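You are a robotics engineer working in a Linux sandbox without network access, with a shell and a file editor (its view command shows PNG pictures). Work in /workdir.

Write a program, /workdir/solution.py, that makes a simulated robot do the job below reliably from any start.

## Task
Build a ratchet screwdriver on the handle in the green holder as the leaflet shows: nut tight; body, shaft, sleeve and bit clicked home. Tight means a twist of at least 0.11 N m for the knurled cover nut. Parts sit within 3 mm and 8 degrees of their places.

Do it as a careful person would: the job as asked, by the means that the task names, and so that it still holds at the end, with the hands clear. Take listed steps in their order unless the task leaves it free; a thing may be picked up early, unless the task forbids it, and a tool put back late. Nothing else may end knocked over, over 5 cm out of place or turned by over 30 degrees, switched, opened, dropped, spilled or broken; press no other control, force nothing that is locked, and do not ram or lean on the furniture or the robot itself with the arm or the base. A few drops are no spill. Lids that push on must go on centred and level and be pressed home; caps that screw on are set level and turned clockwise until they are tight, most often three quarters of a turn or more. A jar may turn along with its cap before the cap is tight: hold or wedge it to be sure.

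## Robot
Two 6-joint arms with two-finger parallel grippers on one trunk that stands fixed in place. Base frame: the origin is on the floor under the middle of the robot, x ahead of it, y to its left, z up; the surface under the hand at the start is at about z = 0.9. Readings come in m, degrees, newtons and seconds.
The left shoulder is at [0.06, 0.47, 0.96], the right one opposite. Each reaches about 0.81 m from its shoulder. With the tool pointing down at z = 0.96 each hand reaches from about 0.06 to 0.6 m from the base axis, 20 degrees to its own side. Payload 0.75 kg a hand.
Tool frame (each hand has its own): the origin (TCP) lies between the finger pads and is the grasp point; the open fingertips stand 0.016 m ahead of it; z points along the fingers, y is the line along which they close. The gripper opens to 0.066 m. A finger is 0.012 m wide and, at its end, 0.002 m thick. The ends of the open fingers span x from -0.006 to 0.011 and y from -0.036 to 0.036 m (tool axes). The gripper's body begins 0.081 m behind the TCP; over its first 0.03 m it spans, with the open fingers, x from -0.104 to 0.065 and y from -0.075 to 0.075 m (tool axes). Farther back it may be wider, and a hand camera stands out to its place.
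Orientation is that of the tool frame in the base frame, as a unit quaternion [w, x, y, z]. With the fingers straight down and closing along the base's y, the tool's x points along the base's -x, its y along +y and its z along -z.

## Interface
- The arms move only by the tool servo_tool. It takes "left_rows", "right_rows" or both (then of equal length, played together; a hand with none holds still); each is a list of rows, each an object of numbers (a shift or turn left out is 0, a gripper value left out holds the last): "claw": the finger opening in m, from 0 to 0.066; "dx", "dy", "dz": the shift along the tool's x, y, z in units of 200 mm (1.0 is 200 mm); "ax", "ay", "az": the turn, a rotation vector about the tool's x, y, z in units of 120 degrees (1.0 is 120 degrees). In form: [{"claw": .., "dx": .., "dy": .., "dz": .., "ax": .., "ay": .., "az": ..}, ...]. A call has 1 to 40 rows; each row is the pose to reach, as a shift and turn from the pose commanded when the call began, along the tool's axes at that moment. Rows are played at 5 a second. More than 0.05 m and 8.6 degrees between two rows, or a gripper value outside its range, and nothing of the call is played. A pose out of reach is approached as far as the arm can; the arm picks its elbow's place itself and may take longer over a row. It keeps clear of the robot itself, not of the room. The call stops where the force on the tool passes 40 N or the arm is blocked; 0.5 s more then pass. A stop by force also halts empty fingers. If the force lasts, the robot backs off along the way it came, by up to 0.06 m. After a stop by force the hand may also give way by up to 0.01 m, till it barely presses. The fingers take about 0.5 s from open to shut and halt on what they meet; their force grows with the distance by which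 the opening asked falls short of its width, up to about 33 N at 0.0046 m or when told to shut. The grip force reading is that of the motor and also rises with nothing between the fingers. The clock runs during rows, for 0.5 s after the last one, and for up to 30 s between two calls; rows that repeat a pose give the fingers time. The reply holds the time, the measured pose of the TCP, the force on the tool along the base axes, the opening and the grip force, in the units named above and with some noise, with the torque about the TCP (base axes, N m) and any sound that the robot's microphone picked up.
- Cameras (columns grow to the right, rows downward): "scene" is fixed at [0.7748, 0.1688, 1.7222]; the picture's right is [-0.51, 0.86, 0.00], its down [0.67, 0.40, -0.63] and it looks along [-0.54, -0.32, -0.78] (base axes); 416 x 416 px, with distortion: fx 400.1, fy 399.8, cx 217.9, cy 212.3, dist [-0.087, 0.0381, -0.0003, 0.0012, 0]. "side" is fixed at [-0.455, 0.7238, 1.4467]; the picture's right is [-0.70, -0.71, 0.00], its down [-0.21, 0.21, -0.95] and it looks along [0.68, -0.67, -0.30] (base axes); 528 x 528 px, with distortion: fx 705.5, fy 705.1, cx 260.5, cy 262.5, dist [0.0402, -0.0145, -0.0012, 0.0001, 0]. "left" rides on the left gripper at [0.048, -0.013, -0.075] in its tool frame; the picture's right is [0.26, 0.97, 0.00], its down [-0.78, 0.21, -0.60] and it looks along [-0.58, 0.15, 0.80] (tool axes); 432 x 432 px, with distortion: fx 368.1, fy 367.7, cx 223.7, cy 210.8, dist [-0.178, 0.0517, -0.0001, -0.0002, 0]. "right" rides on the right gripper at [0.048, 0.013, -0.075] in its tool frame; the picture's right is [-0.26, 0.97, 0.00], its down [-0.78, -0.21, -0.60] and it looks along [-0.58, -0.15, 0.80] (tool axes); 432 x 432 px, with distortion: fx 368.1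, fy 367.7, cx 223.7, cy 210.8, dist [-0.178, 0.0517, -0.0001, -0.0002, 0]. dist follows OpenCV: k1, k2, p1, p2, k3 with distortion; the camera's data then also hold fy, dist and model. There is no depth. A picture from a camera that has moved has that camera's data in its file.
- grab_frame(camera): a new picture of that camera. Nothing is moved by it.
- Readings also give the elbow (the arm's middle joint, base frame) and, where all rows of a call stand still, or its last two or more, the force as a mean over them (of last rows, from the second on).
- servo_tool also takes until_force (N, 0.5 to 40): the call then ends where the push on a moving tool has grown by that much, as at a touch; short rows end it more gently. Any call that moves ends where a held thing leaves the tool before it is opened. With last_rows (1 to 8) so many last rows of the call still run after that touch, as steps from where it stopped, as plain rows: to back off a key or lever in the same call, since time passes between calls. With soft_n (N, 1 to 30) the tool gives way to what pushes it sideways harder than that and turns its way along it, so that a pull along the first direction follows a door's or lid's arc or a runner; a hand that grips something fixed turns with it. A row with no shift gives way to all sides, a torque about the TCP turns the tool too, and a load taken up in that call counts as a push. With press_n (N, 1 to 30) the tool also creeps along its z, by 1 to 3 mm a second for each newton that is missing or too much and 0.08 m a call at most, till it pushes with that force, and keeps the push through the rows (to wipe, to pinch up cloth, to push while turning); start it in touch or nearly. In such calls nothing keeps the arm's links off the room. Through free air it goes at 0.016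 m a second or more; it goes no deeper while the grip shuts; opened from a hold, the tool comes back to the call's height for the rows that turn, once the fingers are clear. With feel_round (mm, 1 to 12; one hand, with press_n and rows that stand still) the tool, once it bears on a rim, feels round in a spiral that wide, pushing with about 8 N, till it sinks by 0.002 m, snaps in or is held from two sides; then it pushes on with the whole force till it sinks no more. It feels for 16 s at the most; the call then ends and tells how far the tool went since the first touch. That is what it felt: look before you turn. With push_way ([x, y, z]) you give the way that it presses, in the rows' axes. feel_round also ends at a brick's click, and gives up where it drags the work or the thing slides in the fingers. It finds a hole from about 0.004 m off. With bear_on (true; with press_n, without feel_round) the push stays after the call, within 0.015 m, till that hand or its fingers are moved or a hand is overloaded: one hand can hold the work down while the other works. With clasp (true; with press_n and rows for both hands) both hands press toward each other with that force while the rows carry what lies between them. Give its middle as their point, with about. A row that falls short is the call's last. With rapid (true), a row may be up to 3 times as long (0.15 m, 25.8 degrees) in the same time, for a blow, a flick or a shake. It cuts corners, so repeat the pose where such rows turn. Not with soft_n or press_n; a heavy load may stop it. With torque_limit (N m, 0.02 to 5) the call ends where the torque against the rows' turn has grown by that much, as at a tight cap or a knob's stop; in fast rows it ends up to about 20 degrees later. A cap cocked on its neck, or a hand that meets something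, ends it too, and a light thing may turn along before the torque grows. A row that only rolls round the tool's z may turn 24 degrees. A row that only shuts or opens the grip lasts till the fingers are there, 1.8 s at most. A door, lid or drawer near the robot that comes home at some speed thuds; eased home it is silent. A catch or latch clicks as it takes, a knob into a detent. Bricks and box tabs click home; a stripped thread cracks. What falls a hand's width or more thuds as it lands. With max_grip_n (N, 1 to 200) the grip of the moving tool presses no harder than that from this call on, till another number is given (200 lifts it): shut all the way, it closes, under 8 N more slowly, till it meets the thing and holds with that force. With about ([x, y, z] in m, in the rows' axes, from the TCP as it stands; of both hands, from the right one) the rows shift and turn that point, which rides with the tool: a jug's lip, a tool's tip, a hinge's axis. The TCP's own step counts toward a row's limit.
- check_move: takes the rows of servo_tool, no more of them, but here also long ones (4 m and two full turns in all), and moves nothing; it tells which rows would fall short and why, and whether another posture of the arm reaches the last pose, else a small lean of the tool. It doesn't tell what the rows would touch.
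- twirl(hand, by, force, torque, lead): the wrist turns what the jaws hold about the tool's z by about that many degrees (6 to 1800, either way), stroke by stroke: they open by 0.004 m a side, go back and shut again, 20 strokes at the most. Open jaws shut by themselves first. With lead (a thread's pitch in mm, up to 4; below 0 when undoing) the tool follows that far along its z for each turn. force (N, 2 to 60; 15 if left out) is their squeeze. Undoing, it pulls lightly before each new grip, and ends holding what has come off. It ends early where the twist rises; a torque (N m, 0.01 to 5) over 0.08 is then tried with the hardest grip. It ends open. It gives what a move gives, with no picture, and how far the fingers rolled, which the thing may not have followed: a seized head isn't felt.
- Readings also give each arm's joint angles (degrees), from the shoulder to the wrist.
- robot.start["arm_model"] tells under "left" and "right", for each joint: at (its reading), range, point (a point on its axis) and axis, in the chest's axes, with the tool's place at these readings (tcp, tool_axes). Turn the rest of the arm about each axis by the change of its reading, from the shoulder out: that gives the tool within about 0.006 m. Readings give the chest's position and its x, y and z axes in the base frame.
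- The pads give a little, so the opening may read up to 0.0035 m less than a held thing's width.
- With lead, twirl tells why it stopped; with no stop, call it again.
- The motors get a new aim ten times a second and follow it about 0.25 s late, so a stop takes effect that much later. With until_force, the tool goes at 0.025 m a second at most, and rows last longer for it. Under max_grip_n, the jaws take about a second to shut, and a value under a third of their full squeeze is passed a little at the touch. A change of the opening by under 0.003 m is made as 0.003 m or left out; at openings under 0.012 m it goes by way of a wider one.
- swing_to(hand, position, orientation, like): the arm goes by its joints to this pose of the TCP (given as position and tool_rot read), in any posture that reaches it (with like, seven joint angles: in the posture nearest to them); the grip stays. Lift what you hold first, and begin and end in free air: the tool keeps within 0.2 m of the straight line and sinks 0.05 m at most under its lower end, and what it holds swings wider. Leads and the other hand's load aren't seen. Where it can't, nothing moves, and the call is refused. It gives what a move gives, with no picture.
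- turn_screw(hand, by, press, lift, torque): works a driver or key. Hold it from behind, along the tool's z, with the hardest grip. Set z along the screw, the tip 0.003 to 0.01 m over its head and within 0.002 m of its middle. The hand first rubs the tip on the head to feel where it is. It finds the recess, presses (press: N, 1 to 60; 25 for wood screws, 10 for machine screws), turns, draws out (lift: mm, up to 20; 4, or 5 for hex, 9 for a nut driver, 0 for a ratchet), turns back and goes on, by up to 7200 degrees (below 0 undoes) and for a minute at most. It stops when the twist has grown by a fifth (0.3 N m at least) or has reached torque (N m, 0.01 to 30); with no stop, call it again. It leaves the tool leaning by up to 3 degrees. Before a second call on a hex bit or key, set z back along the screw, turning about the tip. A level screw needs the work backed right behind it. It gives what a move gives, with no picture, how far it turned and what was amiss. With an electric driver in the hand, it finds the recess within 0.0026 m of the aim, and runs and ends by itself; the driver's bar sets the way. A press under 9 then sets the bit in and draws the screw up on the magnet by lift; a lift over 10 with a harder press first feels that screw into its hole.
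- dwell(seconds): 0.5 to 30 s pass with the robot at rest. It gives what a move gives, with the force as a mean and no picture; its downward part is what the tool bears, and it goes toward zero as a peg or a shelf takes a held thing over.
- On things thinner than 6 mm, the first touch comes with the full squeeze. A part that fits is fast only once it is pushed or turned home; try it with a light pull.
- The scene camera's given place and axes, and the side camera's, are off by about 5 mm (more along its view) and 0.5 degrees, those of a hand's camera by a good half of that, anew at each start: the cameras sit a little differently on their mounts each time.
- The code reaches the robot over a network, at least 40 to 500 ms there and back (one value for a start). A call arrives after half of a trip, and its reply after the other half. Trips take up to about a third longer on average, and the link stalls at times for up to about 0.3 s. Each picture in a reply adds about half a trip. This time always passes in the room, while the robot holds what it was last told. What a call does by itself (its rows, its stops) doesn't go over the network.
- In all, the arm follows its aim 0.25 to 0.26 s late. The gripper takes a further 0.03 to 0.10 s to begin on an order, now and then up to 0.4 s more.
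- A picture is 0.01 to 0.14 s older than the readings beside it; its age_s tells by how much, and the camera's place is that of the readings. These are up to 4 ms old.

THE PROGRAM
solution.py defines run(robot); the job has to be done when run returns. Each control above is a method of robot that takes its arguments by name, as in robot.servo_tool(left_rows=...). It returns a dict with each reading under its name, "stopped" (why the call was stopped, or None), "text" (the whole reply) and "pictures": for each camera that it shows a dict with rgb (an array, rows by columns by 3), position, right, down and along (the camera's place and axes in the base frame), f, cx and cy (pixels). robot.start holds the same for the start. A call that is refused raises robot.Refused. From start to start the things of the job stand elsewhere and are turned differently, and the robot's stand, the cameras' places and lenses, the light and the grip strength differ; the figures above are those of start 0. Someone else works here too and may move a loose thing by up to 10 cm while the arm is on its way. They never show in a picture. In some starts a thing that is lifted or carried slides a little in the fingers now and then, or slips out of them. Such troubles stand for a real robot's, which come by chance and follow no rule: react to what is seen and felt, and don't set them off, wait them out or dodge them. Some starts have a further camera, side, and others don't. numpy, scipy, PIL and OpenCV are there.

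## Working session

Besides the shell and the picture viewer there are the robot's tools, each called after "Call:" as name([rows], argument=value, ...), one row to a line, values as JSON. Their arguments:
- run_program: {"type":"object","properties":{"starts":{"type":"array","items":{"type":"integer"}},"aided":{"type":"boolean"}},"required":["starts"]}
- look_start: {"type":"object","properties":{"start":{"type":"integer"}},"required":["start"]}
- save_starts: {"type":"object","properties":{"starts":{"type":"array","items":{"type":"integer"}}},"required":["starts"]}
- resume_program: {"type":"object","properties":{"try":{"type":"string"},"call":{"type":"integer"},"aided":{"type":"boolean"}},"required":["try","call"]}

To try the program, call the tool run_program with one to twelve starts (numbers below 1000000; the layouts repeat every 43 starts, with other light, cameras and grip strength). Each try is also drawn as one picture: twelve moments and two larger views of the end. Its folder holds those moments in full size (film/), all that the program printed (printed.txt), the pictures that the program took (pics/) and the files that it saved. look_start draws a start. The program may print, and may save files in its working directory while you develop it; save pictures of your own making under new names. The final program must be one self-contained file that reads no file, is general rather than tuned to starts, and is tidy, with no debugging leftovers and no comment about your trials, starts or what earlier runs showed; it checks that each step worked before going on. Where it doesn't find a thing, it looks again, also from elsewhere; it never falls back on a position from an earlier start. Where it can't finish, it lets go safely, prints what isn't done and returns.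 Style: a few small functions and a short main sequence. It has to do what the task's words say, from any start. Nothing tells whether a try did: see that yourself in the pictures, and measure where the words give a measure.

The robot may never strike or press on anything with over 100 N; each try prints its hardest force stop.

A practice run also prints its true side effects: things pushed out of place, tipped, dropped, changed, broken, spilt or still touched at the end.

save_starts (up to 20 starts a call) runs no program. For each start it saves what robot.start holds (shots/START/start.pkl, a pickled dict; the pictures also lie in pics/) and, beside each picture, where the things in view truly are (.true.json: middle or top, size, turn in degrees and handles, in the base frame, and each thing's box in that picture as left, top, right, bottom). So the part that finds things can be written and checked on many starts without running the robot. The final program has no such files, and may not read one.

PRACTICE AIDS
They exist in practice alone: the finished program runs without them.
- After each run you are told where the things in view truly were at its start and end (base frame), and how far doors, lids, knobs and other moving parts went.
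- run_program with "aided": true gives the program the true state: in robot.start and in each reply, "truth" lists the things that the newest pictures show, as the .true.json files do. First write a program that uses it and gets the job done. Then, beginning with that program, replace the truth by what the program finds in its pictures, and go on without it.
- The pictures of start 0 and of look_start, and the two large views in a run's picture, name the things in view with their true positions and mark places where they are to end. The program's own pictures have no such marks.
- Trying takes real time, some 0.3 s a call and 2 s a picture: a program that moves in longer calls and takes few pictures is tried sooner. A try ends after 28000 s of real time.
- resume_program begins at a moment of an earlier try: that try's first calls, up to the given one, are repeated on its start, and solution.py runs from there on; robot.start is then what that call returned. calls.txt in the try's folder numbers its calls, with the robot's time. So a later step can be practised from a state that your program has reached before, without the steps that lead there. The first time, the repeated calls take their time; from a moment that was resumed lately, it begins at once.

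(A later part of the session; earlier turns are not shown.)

```bash
cd /workdir/src; cat f_plan.py
```

```text
# ---------------------------------------------------------------- planning

# picks, holds: the tool's poses in the part's frame, before and after the fingers have shut and so turned the part square
Grasps = namedtuple('Grasps', 'picks holds widths costs')
# onward: for a stand, [(hand, grasps with the cost of the rest of the way, obstacles)]
Place = namedtuple('Place', 'parent poses mouth depth onward', defaults=(0, 0, ()))
Move = namedtuple('Move', 'cost hand pick hold width place target', defaults=[None] * 6)
RELAY = 50
LEANS = np.array([pointing(0, lean) @ inv(TIP @ shift(x=np.clip(lean / 10, -4.5, 4.5))) for lean in range(-50, 61, 5)])
CORNERS = np.c_[np.r_[oblong(0, 24, -81) - [105, 0, 0], oblong(66, 24, -68), oblong(32, 75, -72)] * MM, np.ones(12)].T


def strain(hand, tools):
    """How awkward the poses are for the arm and its camera; 1000 and more is too awkward."""
    _, shoulder, elbow, twist, pitch, roll = joints(hand.side, shift(z=25) @ tools).T / DEG
    beyond = np.max([33 - elbow, elbow - 165, shoulder - 62, 20 - pitch, pitch - 120, abs(roll) - 158, abs(twist) - 150,
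                     8 - ((tools[..., 2, :] @ CORNERS).min(-1).T - TABLE) / MM, 100 * tools[..., 2, 2].T + 30], axis=0)
    view = np.arccos(np.clip(-(tools @ hand.mount)[..., 2, 2].T, -1, 1)) / DEG
    return (np.maximum(0, 62 - elbow) + 0.05 * abs(roll) + 0.1 * abs(twist) + 0.4 * abs(view - 45)
            + 0.5 * np.maximum(0, view - 58) + 2 * np.maximum(0, beyond + 10) + 1000 * (beyond > 0)).T


def crowding(obstacles, hand, tool, opening):
    """What it costs that the hand comes close to something as it goes down to this pose."""
    room = obstacles.room(hand, tool, opening)
    if room > -0.8:
        room = min(room, obstacles.room(hand, shift(z=35) @ tool, opening))
    return 8 * max(0, 2.5 - room) + 1000 * (room < -0.8)


def lying(part):
    """The part's pose as it lies along x, with its middle over the origin."""
    roll = -azimuth(part.local[2]) if isinstance(part.parent, Hand) else 90 * part.name.startswith('pawl')
    pose = spin(y=90 + 5.5 * (part.name == 'body')) @ shift(z=-part.kind.height / 2) @ spin(z=roll)
    return frame([0, 0, -apply(pose, part.shape.skin)[:, 2].min()]) @ pose


def grasps(part, pose):
    """The ways to take the part as it stands, lies or stands on its head in this pose; their costs vary after trouble."""
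    kind, high, sites = part.kind, 0.72 * part.kind.height, []
    if abs(pose[2, 2]) > 0.7:
        for along in [kind.grip] if upright(pose) else (high, 0.3 * kind.height):
            level = shift(z=along) @ spin(x=180 * (not upright(pose))) @ spin(z=30 * (kind.symmetry == 60))
            skin = apply(inv(level), part.shape.skin) / MM
            sites += [(site, site, np.ptp(skin[skin[:, 2] > -2, 1]), 0) for site in turned(pose @ level, kind.step)]
    else:
        width, middle, floor = max(kind.width, 7.5), kind.height / 2, apply(pose, part.shape.skin)[:, 2].min()
        spots = [(kind.grip, 0, 0, 0, width, 0), (high, 0, 0, 0, width, 10)]
        spots += [(middle, skew, 0, 0, width * 1.1 + 0.25 * abs(skew), 30 + abs(skew)) for skew in (-35, -18, 18, 35)]
        if kind.height < 32:
            spots += [(middle, 90, 90, aside, kind.height, 30 + 4 * abs(aside)) for aside in (-2.5, 0, 2.5)]
            spots.append((3, 0, 0, 0, width, 70))
        for (along, before, after, aside, across, cost), heading, side in product(spots, (0, 180), (0, 15, -15)):
            site = frame((pose @ shift(z=along))[:3, 3]) @ spin(z=azimuth(pose[:, 2]) + heading)
            sink = min((site[2, 3] - floor) / MM - 1.2 - abs(side) / 12, 3)
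            sites.append((*(site @ spin(z=skew) @ shift(x=aside, z=-sink) @ spin(x=side) for skew in (before, after)),
                          across, cost + abs(side)))
    picks, holds = (np.vstack([inv(pose) @ site[k] @ LEANS for site in sites]) for k in (0, 1))
    widths, extras = (np.repeat([site[k] for site in sites], len(LEANS)) for k in (2, 3))
    return Grasps(picks, holds, widths, extras + np.random.uniform(0, 300 * part.leeway, len(picks)))


def only(ways, chosen):
    return Grasps(*(column[chosen] for column in ways))


def square(ways):
    """Those of the ways in which the fingers close straight across the part's axis."""
    return only(ways, abs(ways.picks[:, 2, 1]) < 0.1)


def watchful(hand, ways):
    """Those of the ways in which the camera sees the spot under the part's foot; flat fingers are only for a far reach."""
    eyes, flat = ways.holds @ hand.mount, ways.holds[:, 2, 2] > -0.8
    spot = np.linalg.inv(eyes) @ [0, 0, -8 * MM, 1]
    in_view = abs(spot[:, 1]) < (0.52 + 0.08 * flat) * spot[:, 2]
    return square(only(ways._replace(costs=ways.costs + 250 * flat), in_view & (eyes[:, 2, 2] > -0.9)))


def costs(hand, ways, poses):
    return ways.costs + strain(hand, poses[:, None] @ ways.holds)


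def usable(hand, ways, poses, obstacles, gaps):
    """Those of the ways that suit the part in one of these poses, with what that costs added.

    The fingers stand open by the first of the gaps for which there is room."""
    tools = poses[:, None] @ ways.picks
    table = ways.costs + strain(hand, tools)
    for row, k in np.argwhere(table < 1000):
        extras = (crowding(obstacles, hand, tools[row, k], ways.widths[k] + gap) + 20 * (gaps[0] - gap) for gap in gaps)
        table[row, k] += next((extra for extra in extras if extra < 1000), 1000)
    return only(ways._replace(costs=table.min(0)), table.min(0) < 1000)


def rests(place):
    """For each pose of a place, a column of the least that the way on from there can cost."""
    tables = [RELAY + costs(hand, ways, place.poses) for hand, ways, _ in place.onward]
    return np.hstack(tables or [np.zeros((len(place.poses), 1))]).min(1, initial=1000, keepdims=True)


def easiest(hand, ways, place, obstacles, limit=1000):
    """The easiest of the ways to hold the part at the place; it has no hand if none costs less than the limit."""
    poses, rest, best = shift(z=place.depth) @ place.poses, rests(place), Move(limit)
    if rest.min(initial=1000) + ways.costs.min(initial=1000) >= limit:
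        return best
    table = costs(hand, ways, poses) + rest
    for count, (row, k) in enumerate(zip(*np.unravel_index(np.argsort(table, axis=None)[:4000], table.shape))):
        if table[row, k] + 0.1 * count >= best.cost:
            break
        cost = table[row, k] + crowding(obstacles, hand, poses[row] @ ways.holds[k], ways.widths[k] + 6)
        if cost < best.cost and place.onward:
            cost += RELAY - rest[row, 0] + min(easiest(other, next_ways, Place(None, place.poses[[row]]), later).cost
                                               for other, next_ways, later in place.onward)
        if cost < best.cost:
            best = Move(cost, hand, ways.picks[k], ways.holds[k], ways.widths[k], place, place.poses[row])
    return best


def stand(bench, part, attitude, obstacles):
    """The free places round the holder and on the board where the part can be set down in this attitude."""
    spots, poses = bench.ground(bench.area((-0.085, 0.05), (-0.15, 0.45), 20)), [np.zeros((0, 4, 4))]
    for spot, turning in product(spots[spots[:, 1] < 0.12], turned(np.eye(4), 20) @ attitude):
        pose = frame(spot) @ turning
        points = apply(pose, part.shape.skin)
        foot = points[points[:, 2] < spot[2] + 2 * MM]
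        if (min(bench.on_board(foot).min(), bench.off_holes(foot).min() - 4) > 5 if bench.footing(pose)
                else bench.on_board(points).max() < -10):
            if part.shape.distance(apply(inv(pose), obstacles.near(pose))).min(initial=1) > 8 * MM:
                poses.append(pose[None])
    return Place(None, np.vstack(poses))


def spare_hole(bench):
    return Place(bench.board, turned(bench.board.pose() @ shift(*SPARE_HOLE, -8), 30), 8, 2)


def next_move(bench, part, later=None):
    """The easiest move of the part to its seat, or else to a stand from which it gets there, now or on the later bench.

    Parts go to their seats from upright; what lies is stood up first, and what stands on its head is laid down before that."""
    kind, source, later, right = part.kind, part.pose(), later or bench, bench.right
    now, then = Obstacles(bench.known(but=part), 10 * part.leeway), Obstacles(later.known(but=part))
    seat = Place(bench.host(part), turned(later.seat(part), kind.symmetry), kind.mouth, kind.depth)
    moves = [easiest(right, usable(right, watchful(right, grasps(part, source)), source[None], then, [9, 6]), seat, then)]
    if moves[0].cost < RELAY + 10:
        return moves[0]
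    last = usable(right, watchful(right, grasps(part, np.eye(4))), shift(z=kind.depth) @ seat.poses, then, [6])
    standing = spare_hole(bench) if kind.name == 'shaft' else stand(bench, part, np.eye(4), now)
    standing, raising = standing._replace(onward=[(right, last, then)]), square(grasps(part, lying(part)))
    onward = [(hand, raising._replace(costs=(costs(hand, raising, standing.poses) + rests(standing)).min(0, initial=1000)), then)
              for hand in bench.hands]
    ways = {hand: usable(hand, grasps(part, source), source[None], now, [9, 4]) for hand in bench.hands}
    for place, hand in product((standing, stand(bench, part, lying(part), now)._replace(onward=onward)), bench.hands):
        moves.append(easiest(hand, ways[hand], place, now, min(move.cost for move in moves)))
    return min(moves, key=lambda move: move.cost)


def within_reach(hand, pose, elbow=31):
    """The pose, drawn toward the shoulder as far as the arm needs to reach it."""
    while joints(hand.side, pose)[2] < elbow * DEG:
        pose = frame(0.01 * (SHOULDER[hand.side] - pose[:3, 3]) * [1, 1, 0.3]) @ pose
    return pose


def detours(start, goal):
    """Poses by which a way may lead, with a cost: ever higher and nearer to the robot, low for a stretch, and then anywhere."""
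    top = max(start[2, 3], goal[2, 3])
    for rise, back in sorted(product((0, 25, 50, 90, 140, 200), (0, 60, 130)), key=sum):
        yield [shift(-back, 0, rise + (top - end[2, 3]) / MM) @ end for end in (start, goal)], 0
    for rise, share, over in product((10, 35, 60), (0.75, 0.5, 0.25), (5, 30)) if top - start[2, 3] > 0.08 else ():
        foot = nudged(start, share * change(start, goal) * [1, 1, 0, 1, 1, 1])
        yield [shift(z=rise) @ start, shift(z=rise) @ foot, shift(z=over + (top - start[2, 3]) / MM) @ foot, shift(z=over) @ goal], 0
    for count in range(400):
        yield [shift(*np.random.uniform((-130, -130, 0), (30, 130, 200))) @ end for end in (start, goal)], 10 + 0.1 * count


def route(hand, goal, opening, obstacles, load):
    """The poses of a short way to the goal that is clear of the obstacles and keeps a load low over the table."""
    def from_ends(tool):
        return min(np.linalg.norm((tool - end)[:3, 3]) for end in (start, goal))

    def risk(tool):
        return 40 * np.exp(-obstacles.room(hand, tool, opening, load) / 5)

    start, best = hand.pose(), (200, None)
    for detour, cost in detours(start, goal):
        if cost > best[0]:
            break
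        poses = [within_reach(hand, pose) for pose in detour] + [within_reach(hand, goal, 25)]
        way = hand.way(poses, 25)
        x, _, z = (way @ TIP)[:, :3, 3].T
        cost += 0.3 * len(way) + bool(load) * (10 * (z - TABLE) + 40 * np.maximum(0, min(x[0], x[-1]) - x)).sum()
        tools = [tool for tool in sorted(way, key=from_ends) if from_ends(tool) > 0.015]
        if (cost < best[0] and abs(np.diff(joints(hand.side, way), axis=0)).max() < 30 * DEG
                and all(risk(tool) < min(best[0] - cost, 70) for tool in tools)):
            best = min(best, (cost + np.linalg.norm([*map(risk, tools)]), poses), key=lambda option: option[0])
    require(best[1], 'the way is blocked')
    return best[1]


def vantage(bench, points, distance, leans):
    """The hand and the pose from which its camera sees most of the points, from above and from this distance or farther."""
    obstacles, best = Obstacles(bench.known()), (1000, None, None)
    for share, hand in product((1, 1.25, 1.6), bench.hands):
        back = frame(-(hand.mount @ frame([0, 0, share * distance]))[:3, 3])
        tools = np.array([frame(points.mean(0)) @ pointing(heading, lean) @ back
                          for heading in np.arange(0, 360, 20) + np.random.uniform(20) for lean in leans])
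        for cost, tool in sorted(zip(strain(hand, tools) + 120 * (share - 1), tools), key=lambda option: option[0]):
            if cost < best[0]:
                cost += 200 * (1 - obstacles.seen(hand, tool, points).mean())
            if cost < best[0] and obstacles.room(hand, tool, 66) > 70 * distance:
                best = cost, hand, tool
    return best[1:]
```

```bash
cd /workdir/src; cat g_look.py
```

```text
# ---------------------------------------------------------------- looking

ROUGH, COCKED = np.array([12, 12, 0, 0, 0, 1.5]), np.array([1, 1, 1, 4, 4, 1.5])
STILL, HELD = np.array([1, 1, 0.1, 0, 0, 0.4]), np.array([0.8, 0.15, 0.8, 0.5, 2, 2])
STANDING, SEATED = np.array([1, 1, 0.2, 0.7, 0.7, 2]), np.array([0.3, 0.3, 2, 0.7, 0.7, 1.5])


def travel(bench, hand, goal, opening=None):
    for other in bench.hands:
        if other is not hand and not other.resting():
            park(bench, other)
    fly(bench, hand, goal, opening)


def fly(bench, hand, goal, opening):
    load = bench.load(hand)
    hand.recall(goal)
    poses = route(hand, goal, max(hand.width(), opening or 0), Obstacles(bench.known(but=load)), load)
    hand.move(*poses, opening=opening)


def park(bench, hand):
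    fly(bench, hand, hand.rest, None)
    hand.swing(hand.rest)


def pivot(thing):
    """The frame, in its parent's, in which a thing may be off: held things turn about the fingertips."""
    if not isinstance(thing.parent, Hand) or abs(thing.local[1, 2]) > 0.7:
        return frame(thing.local[:3, 3])
    return TIP @ spin(y=azimuth(thing.local[[2, 0], 2]))


def look(bench, hand, anchor, loose={}, picture=None):
    """Corrects the hand's pose by the anchor, and those of the loose things {thing: spread}, from a picture.

    Returns how well the edges of each thing in view are matched; a few edge points say little either way."""
    picture, tool, things = picture or hand.snap(), hand.pose(), bench.known()
    loose = {**{thing: STILL for thing in things if thing.parent is None and thing is not anchor.root()},
             **{bench.handle: np.array([0.2, 0.2, 0.02, 0.4, 0.4, 0.7])}, **loose}
    pivots, masks = [pivot(thing) for thing in loose], hand.fingers(inv(hand.mount), hand.width())

    def locals_(x):
        return {thing: about @ nudged(np.eye(4), amounts) @ inv(about) @ thing.local
                for thing, about, amounts in zip(loose, pivots, x[6:].reshape(-1, 6))}

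    def scene(x):
        moved, poses = locals_(x), {None: np.eye(4), hand: nudged(tool, x[:6])}
        view = inv(poses[hand] @ hand.mount)

        def placed(thing):
            if thing not in poses:
                poses[thing] = placed(thing.parent) @ moved.get(thing, thing.local)
            return poses[thing]
        return [(thing.shape, view @ placed(thing)) for thing in things] + masks

    best = -1, None, None
    for scale in (1, 3):
        spread = np.concatenate([hand.doubt(scale), *(scale * spread for spread in loose.values())])
        score, x, owners, match = fit(picture, scene, spread * np.tile(UNITS, 1 + len(loose)))
        if np.linalg.norm(x[:3]) / MM > 3 * hand.doubt(3)[0] + 2:
            score, match = 0, 0 * match
        matches = {thing: np.r_[match[owners == k], [0.4] * 6].mean() for k, thing in enumerate(things) if (owners == k).sum() > 7}
        if score > best[0] + 0.02:
            best = score, x, matches
        if score > 0.5 and all(matches.get(thing, 1) > 0.45 for thing in (anchor, *loose) if thing.parent):
            break
    score, x, matches = best
    if score > 0.3:
        for thing, local in locals_(x).items():
            thing.local = local
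        if any(match > 0.45 for thing, match in matches.items() if thing.parent is not hand):
            hand.correct(nudged(tool, x[:6]))
    return matches


def look_among(bench, hand, anchor, part, spread, candidates, picture, lead=0.03):
    """Looks at the part in whichever of the candidate poses suits the picture best; the first is given a lead."""
    results = []
    for part.local in candidates:
        results.append((look(bench, hand, anchor, {part: spread}, picture).get(part, 0) + lead * (not results), part.local))
    part.local = max(results, key=lambda result: result[0])[1]
    return look(bench, hand, anchor, {part: spread}, picture)


def turnings(part):
    """The part's pose, and the same turned about its axis where that tells."""
    half = part.kind.symmetry // 2
    angles = sorted(range(-half, half, 10), key=abs) if half in (30, 90) and upright(part.pose()) else [0]
    return [part.local @ spin(z=angle) for angle in angles]


def watch(bench, hand, anchor, part, spread, sure=0.47, closely=False):
    """Looks at what is under the held part and at the part, which may have slid, swung or rolled in the fingers."""
    picture, local, about = hand.snap(), part.local, pivot(part)
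    matches = look(bench, hand, anchor, {part: spread}, picture)
    if not part.shown(matches, sure, unseen=False):
        slides = [about @ spin(y=swing) @ shift(z=-slide) @ inv(about) @ local for slide in range(-4, 13, 4) for swing in (-12, 0, 12)]
        matches = look_among(bench, hand, anchor, part, HELD, [part.local, *slides], picture, 0.08 if part in matches else 0.58)
    if closely and part in matches:
        look_among(bench, hand, anchor, part, spread, turnings(part), picture)
        matches = look_among(bench, hand, anchor, part, spread, [part.local @ shift(z=z) for z in (0, -2.5, 2.5)], picture)
    return matches


def sight(picture, camera, doubt, shapes, attitudes, spots, blur, masks=()):
    """The best score and pose of a group of [(shape, pose)] in a picture from a camera that is off by about doubt."""
    def trial(pose):
        def scene(x):
            view = inv(nudged(camera, x[:6]))
            return [(shape, view @ where) for shape, where in [(s, nudged(pose, x[6:]) @ p) for s, p in shapes] + list(masks)]

        score, x, _, _ = fit(picture, scene, np.r_[doubt, blur, blur, 0, 0, 0, 4] * np.tile(UNITS, 2))
        return score, nudged(pose, x[6:])

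    poses = search(picture, inv(camera), shapes, attitudes, spots, blur)
    return max(map(trial, poses[:6]), key=lambda result: result[0], default=(0, None))


def overlook(bench, hand, spot):
    """A picture of the table toward a spot, from high above its near edge."""
    y = np.clip(spot[1], *sorted([hand.rest[1, 3], -hand.rest[1, 3] / 20]))
    place = within_reach(hand, frame([0.3, y, 1.15]) @ pointing(0, 0), 45)[:3, 3]
    travel(bench, hand, frame(place) @ pointing(azimuth(spot[:2] - place[:2] + [0.12, 0]), 0), 66)
    picture = hand.snap()
    picture.cover(hand.fingers(inv(hand.mount), hand.width()))
    return picture


def sightings(bench, scene, shapes, attitudes, spots):
    """Where a large thing seems to be: in the scene picture, and then from the hands along the table."""
    yield sight(scene, scene.pose, np.repeat([5, 0.5], 3), shapes, attitudes, spots, 3)
    for y in (-0.05, -0.25, 0.1, 0.25):
        hand = bench.hands[y > 0]
        picture = overlook(bench, hand, np.array([0.45, y]))
        yield sight(picture, hand.pose() @ hand.mount, hand.doubt(), shapes, attitudes, spots, 7, hand.fingers(hand.pose(), 66))


def locate(bench, scene, thing, yaws, spots, hands):
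    """Finds a large thing with what it carries, and makes sure of it with these hands' cameras."""
    group = [other for other in bench.things if other.root() is thing]
    shapes = [(other.shape, inv(thing.pose()) @ other.pose()) for other in group if not other.kind or other.kind.width > 13]
    for score, pose in sightings(bench, scene, shapes, [spin(z=yaw) for yaw in yaws], spots):
        thing.local, found = pose if score > 0.4 else thing.local, score > 0.4
        for hand in hands if found else ():
            picture = overlook(bench, hand, pose[:2, 3])
            for other in group:
                other.known = True
            loose, least = ({thing: ROUGH}, 0.53) if hand is hands[0] else ({}, 0.35)
            found = found and look(bench, hand, thing, loose, picture).get(thing, 0) > least
        for other in group:
            other.known = found
        if found:
            return True


def survey(bench):
    """Finds those of the large things whose places aren't known."""
    for hand in bench.hands:
        park(bench, hand)
    scene = Picture(bench.robot.grab_frame(camera='scene')['pictures']['scene'])
    if not bench.holder.known:
        require(locate(bench, scene, bench.holder, range(-60, 61, 20), grid((0.25, 0.7), (-0.45, 0.2), 6), [bench.right]),
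                'the holder is not to be seen')
    yaw = azimuth(bench.holder.pose()[:, 0])
    if not bench.leaflet.known:
        if locate(bench, scene, bench.leaflet, yaw + np.arange(-15, 16, 3), bench.area((0.12, 0.3), (-0.2, 0.1), 8), []):
            look(bench, bench.right, bench.holder, {bench.leaflet: ROUGH})
            bench.leaflet.shape = bench.leaflet.shape.mask()
    spots = bench.area((-0.12, 0.2), (0.05, 0.52), 6) + [0, 0, 25 * MM]
    require(locate(bench, scene, bench.board, yaw + np.arange(-48, 49, 4), spots, bench.hands), 'the parts board is not to be seen')


def attitudes(part):
    """The ways in which the part may rest on the origin."""
    standing = list(turned(np.eye(4), 15)[:part.kind.symmetry % 360 // 15 or 1])
    if part.name in ('body', 'gear', 'nut', 'sleeve'):
        standing += [pose @ spin(x=180) @ shift(z=-part.kind.height) for pose in standing]
    return standing + list(turned(np.eye(4), 10) @ lying(part))


def glance(bench, part, hand, spots):
    """Looks for the part on those of the spots that the hand sees well. Returns a score, a pose and which spots these are."""
    picture, size = hand.snap(), max(part.kind.height, part.kind.width)
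    look(bench, hand, bench.board, picture=picture)
    tool, camera, best = hand.pose(), hand.pose() @ hand.mount, (0, None)
    seen = Obstacles(bench.known()).seen(hand, tool, spots + np.random.normal([0, 0, 3], [5, 5, 0], spots.shape) * MM)
    seen &= np.linalg.norm(spots - camera[:3, 3], axis=1) < 0.43
    for ground, chosen in ((bench.board, bench.on_board(spots) > 0), (None, bench.on_board(spots) < 0)):
        masks = [(thing.shape.mask(), thing.pose()) for thing in bench.known(but=ground)] + hand.fingers(tool, 66)
        picture.cover([(shape, inv(camera) @ pose) for shape, pose in masks])
        for speck in specks(picture, inv(camera), spots[chosen & seen & (bench.off_holes(spots) > 6)], size):
            near = spots[chosen & (np.linalg.norm(spots - speck, axis=1) < (0.6 * size + 3) * MM)]
            score, pose = sight(picture, camera, np.repeat([1, 0.2], 3), [(part.shape, np.eye(4))], attitudes(part), near, 2, masks)
            if score > 0.3:
                score += 0.5 * distinctness(picture, apply(inv(camera) @ pose, part.shape.skin))
                best = max(best, (score, pose), key=lambda result: result[0])
    return *best, seen


def approach(bench, points, distance, leans):
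    """Takes a camera to where it sees the points. Returns its hand, if any."""
    hand, tool = vantage(bench, points, distance, leans)
    if hand:
        travel(bench, hand, tool, 66)
    return hand


def close_up(bench, part, pose):
    """Takes a camera close to the part in this pose, but not right over one that stands."""
    return approach(bench, apply(pose, part.shape.skin), 0.15, range(-15 if abs(pose[2, 2]) > 0.7 else -45, 56, 10))


def proud(part):
    """By how many mm the part stands above its seat."""
    return part.local[2, 3] / MM - part.kind.seat[2]


def perches(bench, hand, part, picture):
    """The poses in which the part may sit on its host: at any height, or, if it is squat and looks so, cocked in the mouth."""
    kind, seat = part.kind, shift(*part.kind.seat) @ spin(z=azimuth(part.local[:, 0]))
    poses = [part.local, *(shift(z=height) @ seat for height in np.arange(kind.mouth - 1, -2, -3))]
    cocked = [seat @ spin(z=angle) @ shift(z=kind.mouth - 3) @ spin(y=20) @ spin(z=-angle) for angle in range(0, 360, 45)]
    if kind.width > kind.height and look_among(bench, hand, part, part, COCKED, cocked, picture).get(part, 0) > 0.5:
        poses.append(part.local)
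    return poses


def verify(bench, hand, part):
    """Whether the hand's camera shows the part about where it should be; this also finds out how it sits."""
    part.known, picture, spread = True, hand.snap(), SEATED if part.parent is bench.host(part) else STANDING
    if spread is SEATED:
        look_among(bench, hand, part, part, spread, perches(bench, hand, part, picture), picture)
    else:
        lean = 4 if part.name == 'shaft' and upright(part.pose()) else 0.7
        play = 0.5 if part.parent is bench.board and part.local[2, 3] < -2 * MM else 3
        look(bench, hand, part.root(), {part: np.array([play, play, 0.1, lean, lean, 5])}, picture)
    matches = look_among(bench, hand, part.root(), part, spread / 2, turnings(part), picture)
    part.known = part.shown(matches, 0.47, unseen=False)
    if part.parent is bench.board and not part.known:
        bench.board.known = bench.board.shown(matches, 0.35)
    return part.known


def still_there(bench, part):
    """Whether the part is where it was last, unless the fingers have missed it there, or else in its rack."""
    last, missed, part.missed = (part.parent, part.local), part.missed, False
    for part.parent, part.local in [last] * (not missed) + [(bench.board, shift(*rack)) for rack in [part.kind.rack] if rack]:
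        if (hand := close_up(bench, part, part.pose())) and verify(bench, hand, part):
            return True
    part.parent, part.local = last
    return False


def convincing(part):
    """The score at which a find counts; small parts are more easily mistaken."""
    return (0.75 if part.kind.height * part.kind.width < 300 else 0.55) - min(part.leeway, 0.1)


def confirm(bench, part, pose, spots):
    """Whether the part, which seems to lie loose in this pose on these spots, shows there from close by."""
    if hand := close_up(bench, part, pose):
        score, pose, _ = glance(bench, part, hand, spots)
        if score > convincing(part):
            part.put(bench.footing(pose), pose)
            return verify(bench, hand, part)


def comb(bench, part, last):
    """Whether the part is found on the table or the board, by a search that spreads from this point."""
    spots = bench.ground(bench.area((-0.128, 0.21), (-0.34, 0.52), 2))
    spots = spots[Obstacles(bench.known()).gaps(spots + [0, 0, 3 * MM]).min(0) > 2 * MM]
    chances = 1 / (1 + (np.linalg.norm((spots - last)[:, :2], axis=1) / 0.12) ** 3)
    for _ in range(25):
        likeliest = spots[np.random.choice(len(spots), 300, p=chances / chances.sum())]
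        near = np.linalg.norm(likeliest[:, None] - likeliest, axis=2) < 0.09
        points = likeliest[near[near.sum(1).argmax()]]
        chances[np.linalg.norm(spots - points.mean(0), axis=1) < 0.09] *= 0.7
        if hand := approach(bench, points + [0, 0, 3 * MM], 0.27, (-35, -20, -5, 10)):
            score, pose, seen = glance(bench, part, hand, spots)
            chances[seen] *= 0.05
            if score > convincing(part) - 0.15:
                there = np.linalg.norm((spots - apply(pose, part.shape.skin).mean(0))[:, :2], axis=1) < 0.025
                if confirm(bench, part, pose, spots[there]):
                    return True
                spots, chances = spots[~there], chances[~there]


def find(bench, part):
    """Looks for a part, beginning where it was last."""
    lost = part.local[:3, 3].any()
    bench.left.thudded = bench.right.thudded = False
    if lost and still_there(bench, part):
        part.leeway += 0.05
    elif not bench.board.known:
        raise Mishap('the parts board has been moved')
    elif not comb(bench, part, (part.pose() if lost else (bench.board.pose() + bench.holder.pose()) / 2)[:3, 3]):
        part.leeway += 0.05
        raise Mishap(f'the {part.name} is not to be seen')
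```

```bash
cd /workdir/src; cat h_work.py
```

```text
# ---------------------------------------------------------------- handling the parts

ATTEMPTS = 8
# for a part that does not go in: mm farther from the camera, which tells depth least well, and degrees of twist
VARIATIONS = (0, 0), (0, 0), (-1, 0), (1, 0), (0, 8), (0, -8), (-2, 0), (2, 0), (0, 16), (0, -16), (0, 24), (0, -24), (0, 30)


def check(bench, hand, part, spread):
    """Looks at the part; if it is not where it should be, or something was heard to fall, it counts as lost."""
    part.missed = hand.thudded
    part.known = not part.missed and part.shown(look(bench, hand, part, {part: spread}), 0.3 if hand.clicked else 0.4)
    require(part.known, f'the {part.name} is not where it was')


def clearance(bench, hand, tool):
    """How many mm the fingers are above the ground, with the tool in this pose."""
    points = np.vstack([apply(pose, shape.skin) for shape, pose in hand.fingers(tool, hand.width())])
    return (points - bench.ground(points))[:, 2].min() / MM


def allow(bench, hand, tool):
    """Makes sure that the hand can take this pose, which has changed with the way its load sits in the fingers."""
    angles, room = joints(hand.side, tool), Obstacles(bench.known(but=bench.load(hand))).room(hand, tool, hand.width())
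    require(room > -5 and (RANGES[0] < angles).all() and (angles < RANGES[1]).all(), 'the hand can not get there as it holds the part')


def pick(bench, part, move):
    def tool(height):
        return within_reach(hand, shift(z=height) @ part.pose() @ move.pick)

    hand, obstacles = move.hand, Obstacles(bench.known(but=part))
    opening = move.width + max((15, 12, 9, 6.5, 4), key=lambda gap: min(gap / 2, obstacles.room(hand, tool(0), move.width + gap) + 3))
    clear = (part.points()[:, 2].max() - (tool(0) @ TIP)[2, 3]) / MM + 5
    travel(bench, hand, tool(clear + 20), opening)
    check(bench, hand, part, STANDING)
    hand.move(tool(clear + 3))
    check(bench, hand, part, STANDING / 2)
    hand.settle(tool(clear + 3), TIP, 1, 3)
    hand.move(tool(2), step=6)
    check(bench, hand, part, STANDING / 2)
    hand.settle(tool(2), TIP, 0.5, 1.5)
    if clearance(bench, hand, tool(0)) > 1.5:
        hand.dip(tool(-0.5), TIP)
    else:
        for opening in (opening, move.width + 3):
            hand.grip(opening)
            hand.touch(TIP)
        hand.correct(shift(z=-np.clip(clearance(bench, hand, hand.pose()), -3, 3)) @ hand.pose())
    off = change(np.eye(4), inv(hand.pose() @ TIP) @ tool(0) @ TIP)
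    part.width = hand.grip(0)
    part.known = bool(max(1.5, 0.6 * min(move.width, part.kind.width)) < part.width < move.width + 4)
    require(part.known, f'the fingers have missed the {part.name}')
    sunk = part.kind.mouth if part.parent is bench.host(part) else (bench.ground(part.points()) - part.points()).max() / MM
    part.parent, part.local = hand, TIP @ nudged(np.eye(4), off * [1, 0, 1, 0, 1, 0]) @ inv(move.hold @ TIP)
    hand.rise(14 + sunk)


def set_down(bench, hand, part, goal):
    """Brings the held part down till it rests at its goal on the table or the board."""
    travel(bench, hand, shift(z=20) @ goal.pose() @ inv(part.local))
    watch(bench, hand, bench.board, part, HELD)
    allow(bench, hand, shift(z=5) @ goal.pose() @ inv(part.local))
    hand.move(shift(z=9) @ goal.pose() @ inv(part.local))
    look(bench, hand, bench.board, {part: HELD / 2})
    hand.settle(shift(z=6) @ goal.pose() @ inv(part.local), part.local, 1.5, 2)
    hand.touch(part.local)


def went_in(bench, hand, part, place, goal, free):
    """Whether the held part is deep enough in its goal and, if it has met something on the way, still straight."""
    local = part.local
    matches = look(bench, hand, place.parent, {part: HELD / 2}) if free else watch(bench, hand, place.parent, part, HELD / 2, 0.58)
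    pose = inv(goal.pose()) @ part.pose()
    deep = pose[2, 3] / MM < place.depth + min(3.7, (place.mouth - place.depth) / 2) and np.hypot(*pose[:2, 3]) < 5 * MM
    if deep and part.shown(matches, 0.3) and pose[2, 2] > np.cos(7 * DEG):
        return True
    part.local = local


def landing(hand, part, place, goal):
    """Where the held part has met the rim, in mm from the goal; if it seems to float, it is farther from the camera than it looks."""
    off, sight = (part.pose() - goal.pose())[:3, 3] / MM, (part.pose() - hand.pose() @ hand.mount)[:3, 3]
    return (off - sight / sight[2] * np.clip(off[2] - place.mouth, 0, 1.5))[:2]


def insert(bench, hand, part, place, goal):
    """Brings the held part down into its goal, as far as it goes freely; after a miss, a little aside or turned."""
    def tool(height, aside=(0, 0), twist=0):
        return shift(*aside, height) @ goal.pose() @ spin(z=twist) @ inv(part.local)

    # a pawl keeps to the outer wall of its slot, or its foot lands on the bush
    drift, blind, outward = np.zeros(2), False, place.parent.pose()[:2, :2] @ np.sign(part.kind.seat[:2])
    for attempt, (farther, twist) in enumerate(VARIATIONS):
        travel(bench, hand, tool(place.mouth + 30))
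        hand.move(within_reach(hand, tool(place.mouth + 18, np.random.normal(0, 5 * blind, 2)), 25))
        matches = watch(bench, hand, place.parent, part, HELD, closely=attempt % 4 == 1 or not attempt and part.name == 'shaft')
        require(hand.width() > part.width / 2, f'the {part.name} has slipped out')
        require(part.shown(matches, 0.36), f'the {part.name} is askew in the fingers')
        if blind := not any(match > 0.45 and thing.root() is place.parent.root() for thing, match in matches.items()):
            hand.checked = None
            continue
        allow(bench, hand, tool(place.depth + 2))
        hand.move(tool(place.mouth + 6, twist=twist))
        look(bench, hand, place.parent, {part: HELD / 2})
        sight = (goal.pose() - hand.pose() @ hand.mount)[:2, 3]
        aside = farther * sight / np.linalg.norm(sight) + np.random.normal(0, min(0.1 * attempt, 0.5), 2) - drift
        hand.enter(tool(place.mouth, aside + 0.8 * outward, twist), part.local)
        if (rest := hand.above(tool(place.mouth), part.local)) < 1.8:
            free = hand.sink(tool(place.depth, aside + 1.6 * outward, twist), part.local)
            if went_in(bench, hand, part, place, goal, free and rest < -0.7):
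                return
        drift = 0.6 * drift + 0.4 * np.clip(landing(hand, part, place, goal) - aside, -3, 3)
        hand.rise(place.mouth + 5 - hand.above(tool(0), part.local))
    raise Mishap(f'the {part.name} does not go in')


def carry(bench, part, move):
    """Takes the part, unless it is held already, to the move's target and lets go of it."""
    hand, place, goal, sure = move.hand, move.place, Thing('goal', None), upright(part.pose())
    goal.put(place.parent or bench.footing(move.target), move.target)
    if part.parent is not hand:
        pick(bench, part, move)
    if place.mouth:
        insert(bench, hand, part, place, goal)
    else:
        set_down(bench, hand, part, goal)
    top = (part.points()[:, 2].max() - (hand.pose() @ TIP)[2, 3]) / MM
    hand.grip(max(hand.width() + 7, part.kind.width + 6))
    kept = [0, 0, 0.6 * (part.kind.push is not None)] if place.mouth else [1, 1, 0]
    part.put(goal.parent, frame((part.pose() - goal.pose())[:3, 3] * kept) @ goal.pose())
    hand.rise(top + 12)
    if not sure:
        part.known = still_there(bench, part)


def push(bench, part):
    """Presses the part down till it clicks: with the fingertips on its top, or the pointed bit between them."""
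    hand, kind, obstacles = bench.right, part.kind, Obstacles(bench.known(but=part))
    pointed, opening = kind.name == 'bit', kind.push or 0
    corner, top = shift(8.8, 0, 16), shift(z=16 if pointed else kind.height)
    ways = np.array([top @ pointing(heading, lean) @ inv(corner)
                     for heading in (50, 90, 130, -50, -90, -130) for lean in range(3, 46, 4)])
    way = ways[np.argmin([strain(hand, tool) + crowding(obstacles, hand, tool, opening) for tool in part.pose() @ ways])]
    travel(bench, hand, shift(z=22) @ part.pose() @ way, opening)
    check(bench, hand, part, SEATED)
    hand.move(shift(z=6) @ part.pose() @ way)
    check(bench, hand, part, SEATED / 2)
    if pointed:
        hand.settle(part.pose() @ way, corner, 0.5)
        part.known = 2.5 < hand.grip(0) < kind.width + 3
        part.missed = not part.known
        require(part.known, f'the fingers have missed the {part.name}')
    else:
        hand.enter(part.pose() @ way, corner)
    for force in (12, 18, 23, 27) if kind.push is not None else (6,):
        if not hand.clicked and hand.above(bench.seat(part) @ way, corner) > -5:
            hand.press(corner, force)
    hand.grip(opening)
    part.local[2, 3] = kind.seat[2] * MM
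    hand.rise(20)


def stroke(hand, tools):
    """Turns what the hand grips through these poses; returns the twists felt on the way."""
    twists = []
    for pair in zip(tools[1::2], tools[2::2]):
        hand.move(*pair, learn=False)
        twists.append(-np.dot(hand.read('torque'), hand.reading()[:3, 2]))
        if min(twists[-2:]) > 0.17 and len(twists) > 1:
            break
    return twists


def tighten(bench, nut):
    """Turns the nut clockwise, stroke by stroke, till it is down and the fingers slip on it."""
    hand, obstacles, angles = bench.right, Obstacles(bench.known(but=nut)), range(60, -61, -15)
    ways = np.array([[spin(z=angle) for angle in angles] @ grasp for grasp in grasps(nut, nut.pose()).holds])
    strains = strain(hand, nut.pose() @ ways).max(1)
    way = next((ways[k] for k in np.argsort(strains)
                if min(obstacles.room(hand, tool, 50) for tool in nut.pose() @ ways[k, ::2]) > 1), ways[strains.argmin()])
    travel(bench, hand, shift(z=25) @ nut.pose() @ way[0], 50)
    check(bench, hand, nut, SEATED * [1, 1, 1, 1, 1, 0])
    for count in range(16):
        hand.move(nut.pose() @ way[0], step=8)
        check(bench, hand, nut, SEATED * [1, 1, 0.5, 1, 1, 0])
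        hand.settle(nut.pose() @ way[0], TIP, 0.7, 1.5)
        hand.grip(0, 26 if count < 12 else 200)
        twists = stroke(hand, [shift(z=-0.05 * k) @ tool for k, tool in enumerate(nut.pose() @ way)])
        hand.grip(50)
        if min(twists[-2:]) > 0.17:
            return hand.rise(25)
        hand.move(*(nut.pose() @ way)[-3::-2], step=30)
    raise Mishap('the nut does not get tight')


def secure(bench, part):
    """Gets a part that is on its host home, and makes sure that it is."""
    hand, kind = bench.right, part.kind
    check(bench, hand, part, SEATED)
    if kind.name == 'nut':
        tighten(bench, part)
    elif kind.push is not None and not hand.clicked or proud(part) > 2:
        push(bench, part)
    if kind.name == 'nut' or kind.push is not None or proud(part) > 2:
        check(bench, hand, part, SEATED)
    require(proud(part) < (2 if kind.push is None or hand.clicked else 0.5), f'the {part.name} is not home')
    part.local = shift(*kind.seat) @ spin(z=azimuth(part.local[:, 0]))


def make_room(bench, part):
    """Slides the board a little away from a part that lies too close to it for the fingers."""
    obstacles, spot = Obstacles(bench.known()), apply(inv(bench.board.pose()), part.points()).mean(0)[:2] / MM
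    axis = np.argmax(abs(spot) - BOARD)
    edge = spin(z=azimuth(np.eye(2)[axis] * spot)) @ shift(x=BOARD[axis], z=-15)
    options = [(strain(hand, tool) + crowding(obstacles, hand, tool, 0) + abs(along), hand, way)
               for hand, along, heading, lean in product(bench.hands, range(-50, 51, 25), range(0, 360, 30), (0, 15, 30, 45))
               for way in [shift(15, along) @ pointing(heading, lean) @ inv(TIP)] for tool in [bench.board.pose() @ edge @ way]]
    cost, hand, way = min(options, key=lambda option: option[0])
    require(cost < 1000, f'the {part.name} lies too close to the board')
    travel(bench, hand, bench.board.pose() @ edge @ shift(z=40) @ way, 0)
    look(bench, hand, bench.board)
    hand.move(*(bench.board.pose() @ edge @ shift(x=x, z=z) @ way for x, z in ((0, 0), (-32, 0), (-10, 0), (-10, 40))), step=3)
    bench.board.known = False


def put_down(bench, hand, part):
    """Sets the held part down wherever that works; it will have to be looked for."""
    obstacles, hold = Obstacles(bench.known(but=part)), inv(part.local)[None]
    places = [stand(bench, part, attitude, obstacles) for attitude in (np.eye(4), lying(part))]
    for place in [spare_hole(bench), *places[::-1]] if part.name == 'shaft' else places[::-1 if part.name == 'bit' else 1]:
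        move = easiest(hand, Grasps(hold, hold, np.array([hand.width()]), np.zeros(1)), place, obstacles)
        if move.hand and part.parent is hand:
            with suppress(Mishap):
                carry(bench, part, move)
                part.known = False
    require(part.parent is not hand, f'the {part.name} can not be put down')


def write_off(bench, part):
    """Notes that the part has left the fingers: it will have dropped into its seat or straight down."""
    pose, seat, part.known, part.missed = part.pose(), bench.seat(part), False, part.parent.thudded
    if np.linalg.norm((seat - pose)[:2, 3]) < 10 * MM:
        part.put(bench.host(part), seat @ spin(z=azimuth((inv(seat) @ pose)[:, 0])))
    else:
        pose = frame(bench.ground(pose[None, :3, 3])[0])
        part.put(bench.footing(pose), pose)


def recover(bench):
    """After a mishap the hands let go of what is not theirs, back off, and put down what they still hold."""
    for hand in bench.hands:
        if (part := bench.load(hand)) and hand.grip(0) < part.width / 2:
            write_off(bench, part)
        if not hand.resting():
            with suppress(Mishap, bench.robot.Refused):
                if not bench.load(hand):
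                    hand.grip(hand.width() + 6)
                hand.move(within_reach(hand, shift(z=35) @ hand.pose()), step=6, learn=False)
            with suppress(bench.robot.Refused):
                hand.swing(hand.reading())
        if bench.load(hand):
            put_down(bench, hand, part)


def persist(bench, job, *arguments):
    """Does a job; after a mishap it goes on from what has come of that."""
    for attempt in range(ATTEMPTS):
        try:
            if attempt:
                recover(bench)
            return job(bench, *arguments)
        except (Mishap, bench.robot.Refused) as mishap:
            print(trouble := str(mishap))
    raise Mishap(trouble)


def mount(bench, part):
    """Gets the part from wherever it is to its seat. One that is cocked or has twice not gone home is set on anew."""
    if not bench.board.known:
        survey(bench)
    for _ in range(7):
        if not part.known:
            find(bench, part)
        if part.parent is bench.host(part) and (proud(part) < 1 or part.misfits < 2 and part.local[2, 2] > np.cos(10 * DEG)):
            part.misfits += 1
            return secure(bench, part)
        move, part.misfits = next_move(bench, part), 0
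        if not move.hand and part.parent is None and bench.on_board(part.points()).max() > -12:
            make_room(bench, part)
        part.known = bool(move.hand)
        require(move.hand, f'the hands find no way to take the {part.name} to its place')
        carry(bench, part, move)
    raise Mishap(f'the {part.name} has not got to its seat')


def fetch_early(bench, part):
    """Finds the loose part, and moves it now if the finished screwdriver would be in the way of taking it."""
    if not part.known:
        find(bench, part)
    later = bench.finished(but=part)
    late = next_move(later, part).cost
    if late > 4 * RELAY and (early := next_move(bench, part, later)).hand and early.cost < late + 20:
        carry(bench, part, early)
        require(part.known, f'the {part.name} is not where it was put')


def withdraw(bench):
    for hand in bench.hands:
        if not hand.resting():
            park(bench, hand)


def run(robot):
    bench = Bench(robot)
    left = list(bench.parts)
    try:
        persist(bench, survey)
        with suppress(Mishap):
            persist(bench, fetch_early, left[-1])
        while left:
            bench.right.clicked = False
            persist(bench, mount, left[0])
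            left.pop(0)
    except Mishap:
        print('Not done:', ', '.join(part.name for part in left))
        with suppress(Mishap):
            persist(bench, recover)
    with suppress(Mishap):
        persist(bench, withdraw)
```

```bash
cd /workdir; ls runs | tail -20; ls shots | tr '\n' ' '; cat dev/t34c.py; cat src/x_dbg.py | head -140; cat dev/sm.sh
```

```text
049_start66
049_start69
049_start71
049_start73
049_start76
049_start78
049_start86
049_start87
050_start100
050_start107
050_start114
050_start119
050_start123
050_start88
050_start91
050_start93
050_start94
050_start96
050_start97
050_start99
0 1 10 11 12 13 14 15 16 17 18 19 2 20 21 22 23 24 25 26 27 28 29 3 30 31 32 33 34 35 36 37 38 39 4 5 6 7 8 9 from pl2 import *
b=make(34); setbit(b,34,0); R=b.right
for p in b.parts[:-1]:
    if p.name in('body','shaft','sleeve','gear'): print(p.name,chain2(b,p) if 0 else '',end='')
    m=next_move(b,p); print(p.name, m.hand and desc(m,p.pose()), m.hand and round(azimuth(m.target[:,0])),flush=True)
    p.put(b.host(p), m.target if m.hand and m.place.parent is b.host(p) else b.seat(p))
p=b.parts[-1]; then=Obstacles(b.known(but=p)); seat=turned(b.seat(p),60)
g=square(grasps(p,np.eye(4))); T=(shift(z=6)@seat)[:,None]@g.holds; s=strain(R,T); k=np.unravel_index(s.argmin(),s.shape); print(s.min(), joints('right',shift(z=25)@T[k])/DEG, then.room(R,T[k],12))
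print(chain(b,p))


import pickle, os, time, traceback
LOGF = open('log.txt', 'w')
np.set_printoptions(suppress=True, linewidth=200)
D = dict(n=0, calls=0, last=None, fits=[], t0=time.time(), rep=None)
def log(*a): print(*a, file=LOGF, flush=True)
_print = print
def print(*a, **k):
    _print(*a, **k)
    if not k: log('!!', *a, 'call', D['calls'])
def fmt(v): return '[' + ' '.join(f'{a:.1f}' for a in np.asarray(v) / UNITS[:len(v)]) + ']'
def draw(pic, shapes, name, scale=2):
    im = cv2.resize((255 * (pic.rgb[..., ::-1] / 255.) ** .75).astype(np.uint8), None, fx=scale, fy=scale, interpolation=cv2.INTER_CUBIC)
    if shapes:
        for p in pic.outline(shapes, 3)[2]: cv2.circle(im, tuple(np.round(((p + .5) * scale - .5) * 16).astype(int)), 11, (0, 0, 255), -1, cv2.LINE_AA, 4)
    cv2.imwrite(name + '.jpg', im, [1, 85])
WORD = {'body': 'ratchet body', 'nut': 'cover nut', 'bit': 'head bit', 'handle': 'bare', 'holder': 'bare'}
def tru(name):
    w = WORD.get(name, name.split()[0])
    return ' | '.join(f"{t['centre'][:2]} y{t['yaw']:.0f} t{t['tilt']} z{t['foot_top_z'][0]}" for t in (D['last'] or {}).get('truth', []) if w in t['name'] and 'socket' not in t['name'])
class Counted:
    def __init__(s, r): s.r = r; s.start = r.start; s.Refused = r.Refused
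    def __getattr__(s, k):
        def f(**a):
            D['calls'] += 1; r = getattr(s.r, k)(**a)
            if k == 'grab_frame': D['last'] = r
            else:
                D['rep'] = r
                extra = [l for l in r['text'].split('\n') if l and not l.startswith(('left', 'right', 'chest', 'clock', 'stops so', 'stopped'))]
                if extra or r['stopped']: log('     <', D['calls'], r['stopped'] or '', *[e[:150] for e in extra])
            return r
        return f
def force(h): return f"F{list(h.read('wrist_force'))} w{h.width():.1f}"
def wrap(name):
    def deco(g):
        f = globals()[name]; globals()[name] = lambda *a, **k: g(f, *a, **k)
    return deco
@wrap('fit')
def _(f, picture, scene, spread):
    r = f(picture, scene, spread); D['fits'].append((picture, scene(r[1]), r)); return r
@wrap('look')
def _(f, bench, hand, anchor, loose={}, picture=None):
    D['fits'] = []; old = hand.pose(); olds = {t: t.pose() for t in loose}; locs = {t: t.local for t in loose}; d = hand.doubt()[0]
    m = f(bench, hand, anchor, loose, picture)
    if D.get('quiet'): D['quiet'] -= 1; D['among'].append(m.get(next(iter(loose)), 0)); return m
    D['n'] += 1
    pic, shapes, r = max(D['fits'], key=lambda e: e[2][0]); who = next(iter(loose), anchor)
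    draw(pic, shapes, f"{D['n']:03d}{who.name.replace(' ', '')}")
    D.setdefault('shots', []).append((D['n'], hand.side, D['last']['pictures'].get(hand.side), old, hand.mount, hand.width()))
    log('   look', D['n'], hand.side[0], 'd%.1f' % d, fmt(change(old, hand.pose())), '/'.join('%.2f' % e[2][0] for e in D['fits']), f'{anchor.name}:{m.get(anchor, -1):.2f}' * (anchor is not who),
        f'{who.name}:{m.get(who, -1):.2f}', *[fmt(change(locs[t], t.local)) for t in loose], 'T', tru(who.name))
    return m
@wrap('sight')
def _(f, picture, camera, *a):
    D['fits'] = []; t0 = time.time(); s, pose = f(picture, camera, *a); D['n'] += 1
    if D['fits']: pic, shapes, r = max(D['fits'], key=lambda e: e[2][0]); draw(pic, shapes, f"{D['n']:03d}sight")
    log('   sight', D['n'], *['%.2f' % e[2][0] for e in D['fits']], pose is not None and (pose[:3, 3].round(3).tolist(), round(pose[2, 2], 1), round(azimuth(pose[:, 0 if pose[2, 2] > .7 else 2]))), '%.0fs' % (time.time() - t0))
    return s, pose
@wrap('glance')
def _(f, bench, part, hand, spots):
    r = f(bench, part, hand, spots); log('  glance', part.name, '%.2f' % r[0], r[1] is not None and apply(r[1], part.shape.skin).mean(0).round(3).tolist(), 'T', tru(part.name)); return r
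@wrap('next_move')
def _(f, bench, part, later=None):
    t0 = time.time(); m = f(bench, part, later); q = lambda t: (joints(m.hand.side, t) / DEG).round().astype(int).tolist()
    lean = lambda t: round(np.arccos(min(1, -t[2, 2])) / DEG * np.sign(-t[2, 0]))
    if m.hand: log(' plan', part.name, m.hand.side, 'cost %.0f' % m.cost, 'lean', lean(part.pose() @ m.pick), lean(m.target @ m.hold), 'w%.0f' % m.width, 'to', getattr(m.place.parent, 'name', 'table'), 'up' * bool(upright(m.target)), m.target[:3, 3].round(3).tolist(), q(part.pose() @ m.pick), q(m.target @ m.hold), '%.0fs' % (time.time() - t0))
    else: log(' plan none')
    return m
@wrap('route')
def _(f, hand, goal, opening, obstacles, load):
    t0 = time.time(); start = hand.pose(); r = f(hand, goal, opening, obstacles, load)
    d = [((p - e)[:3, 3] / MM).round() for p, e in zip((r[0], r[-2]), (start, goal))]
    if load or time.time() - t0 > 6: log('   route', getattr(load, 'name', ''), len(r), *d, '%.0fs' % (time.time() - t0))
    return r
@wrap('pick')
def _(f, bench, part, move):
    f(bench, part, move); log('  picked', force(move.hand))
@wrap('insert')
def _(f, bench, hand, part, place, goal):
    f(bench, hand, part, place, goal); log('  release', fmt(change(goal.pose(), part.pose())), force(hand))
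@wrap('set_down')
def _(f, bench, hand, part, goal):
    f(bench, hand, part, goal); log('  release', fmt(change(goal.pose(), part.pose())), force(hand))
@wrap('look_among')
def _(f, bench, hand, anchor, part, spread, candidates, picture, *a):
    D['quiet'] = len(candidates); D['among'] = []; m = f(bench, hand, anchor, part, spread, candidates, picture, *a)
    log('    among', *['%.0f' % (100 * v) for v in D['among']], fmt(change(candidates[0], part.local)), 'yaw %.0f' % azimuth(part.pose()[:, 0])); return m
@wrap('stroke')
def _(f, hand, tools):
    r = f(hand, tools); log('  stroke', np.round(r, 2), force(hand)); return r
@wrap('recover')
def _(f, bench):
    log(' recover', [getattr(bench.load(h), 'name', None) for h in bench.hands], [round(h.width(), 1) for h in bench.hands]); f(bench)
@wrap('find')
def _(f, bench, part):
    log(' find', part.name); f(bench, part); log(' found', part.pose()[:3, 3].round(3), 'T', tru(part.name))
@wrap('mount')
def _(f, bench, part):
    state = [{k: v for k, v in h.__dict__.items() if k != 'robot'} for h in bench.hands], [(getattr(t.parent, 'name', None), t.local, t.known) for t in bench.things], D['calls'], D['n']
    for h in state[0]: h['reply'] = {k: v for k, v in h['reply'].items() if k != 'pictures'}
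    name = f"state_{part.name.replace(' ', '')}"; D[name] = D.get(name, -1) + 1; pickle.dump(state, open(name + str(D[name] or '') + '.pkl', 'wb'))
    log('MOUNT', part.name, 'call', D['calls'], 'clock', D['rep']['clock'], 'real %.0f' % (time.time() - D['t0'])); f(bench, part)
    log('DONE', part.name, 'yaw %.0f' % azimuth(part.pose()[:, 0]), 'T', tru(part.name))
for _name in ('enter', 'sink', 'press'):
    def _w(f, name):
        def g(self, a, b):
            c = D['calls']; r = f(self, a, b)
            log('    ', name, fmt(change(a @ b, self.pose() @ b)) if name != 'press' else b, force(self), D['calls'] - c, r)
            return r
        return g
    setattr(Hand, _name, _w(getattr(Hand, _name), _name))
def resumed(robot, path):
    H, T, D['calls'], D['n'] = pickle.load(open(path, 'rb')); Hand.mount_error = lambda s: np.zeros(6)
    bench = Bench(robot); by = {t.name: t for t in bench.things}; D['rep'] = H[0]['reply']
    for h, d in zip(bench.hands, H): h.__dict__.update(d)
    for t, (p, l, k) in zip(bench.things, T): t.parent, t.local, t.known = by.get(p), l, k
    bench.leaflet.shape = bench.leaflet.shape.mask()
    return bench
@wrap('run')
def _(f, robot):
    try: f(Counted(robot))
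    except Exception: log(traceback.format_exc()); raise
    finally: pickle.dump(D.get('shots'), open('shots.pkl', 'wb')); log('END calls', D['calls'], 'real %.0f' % (time.time() - D['t0']))

def _send(f):
    def g(self, aims, *a, **k):
        q0 = self.angles()
        try: return f(self, aims, *a, **k)
        except Mishap:
            log('    SEND', self.side, 'from', (q0 / DEG).round(), 'now', (self.angles() / DEG).round(), np.round(self.read('joint angles')), 'n', len(aims))
            for aim in aims[::max(1, len(aims) // 6)] + [aims[-1]]: log('       ', (joints(self.side, aim) / DEG).round(), aim[:3, 3].round(3))
            raise
    return g
Hand.send = _send(Hand.send)
# summary of tries: sm.sh 033
cd /workdir/runs; for d in $1_start*; do echo "== $d $(tail -1 $d/log.txt)"; grep -E "^!!|^ recover|^ found" $d/log.txt | cut -c1-${2:-130} | uniq | head -${3:-14}; done
```

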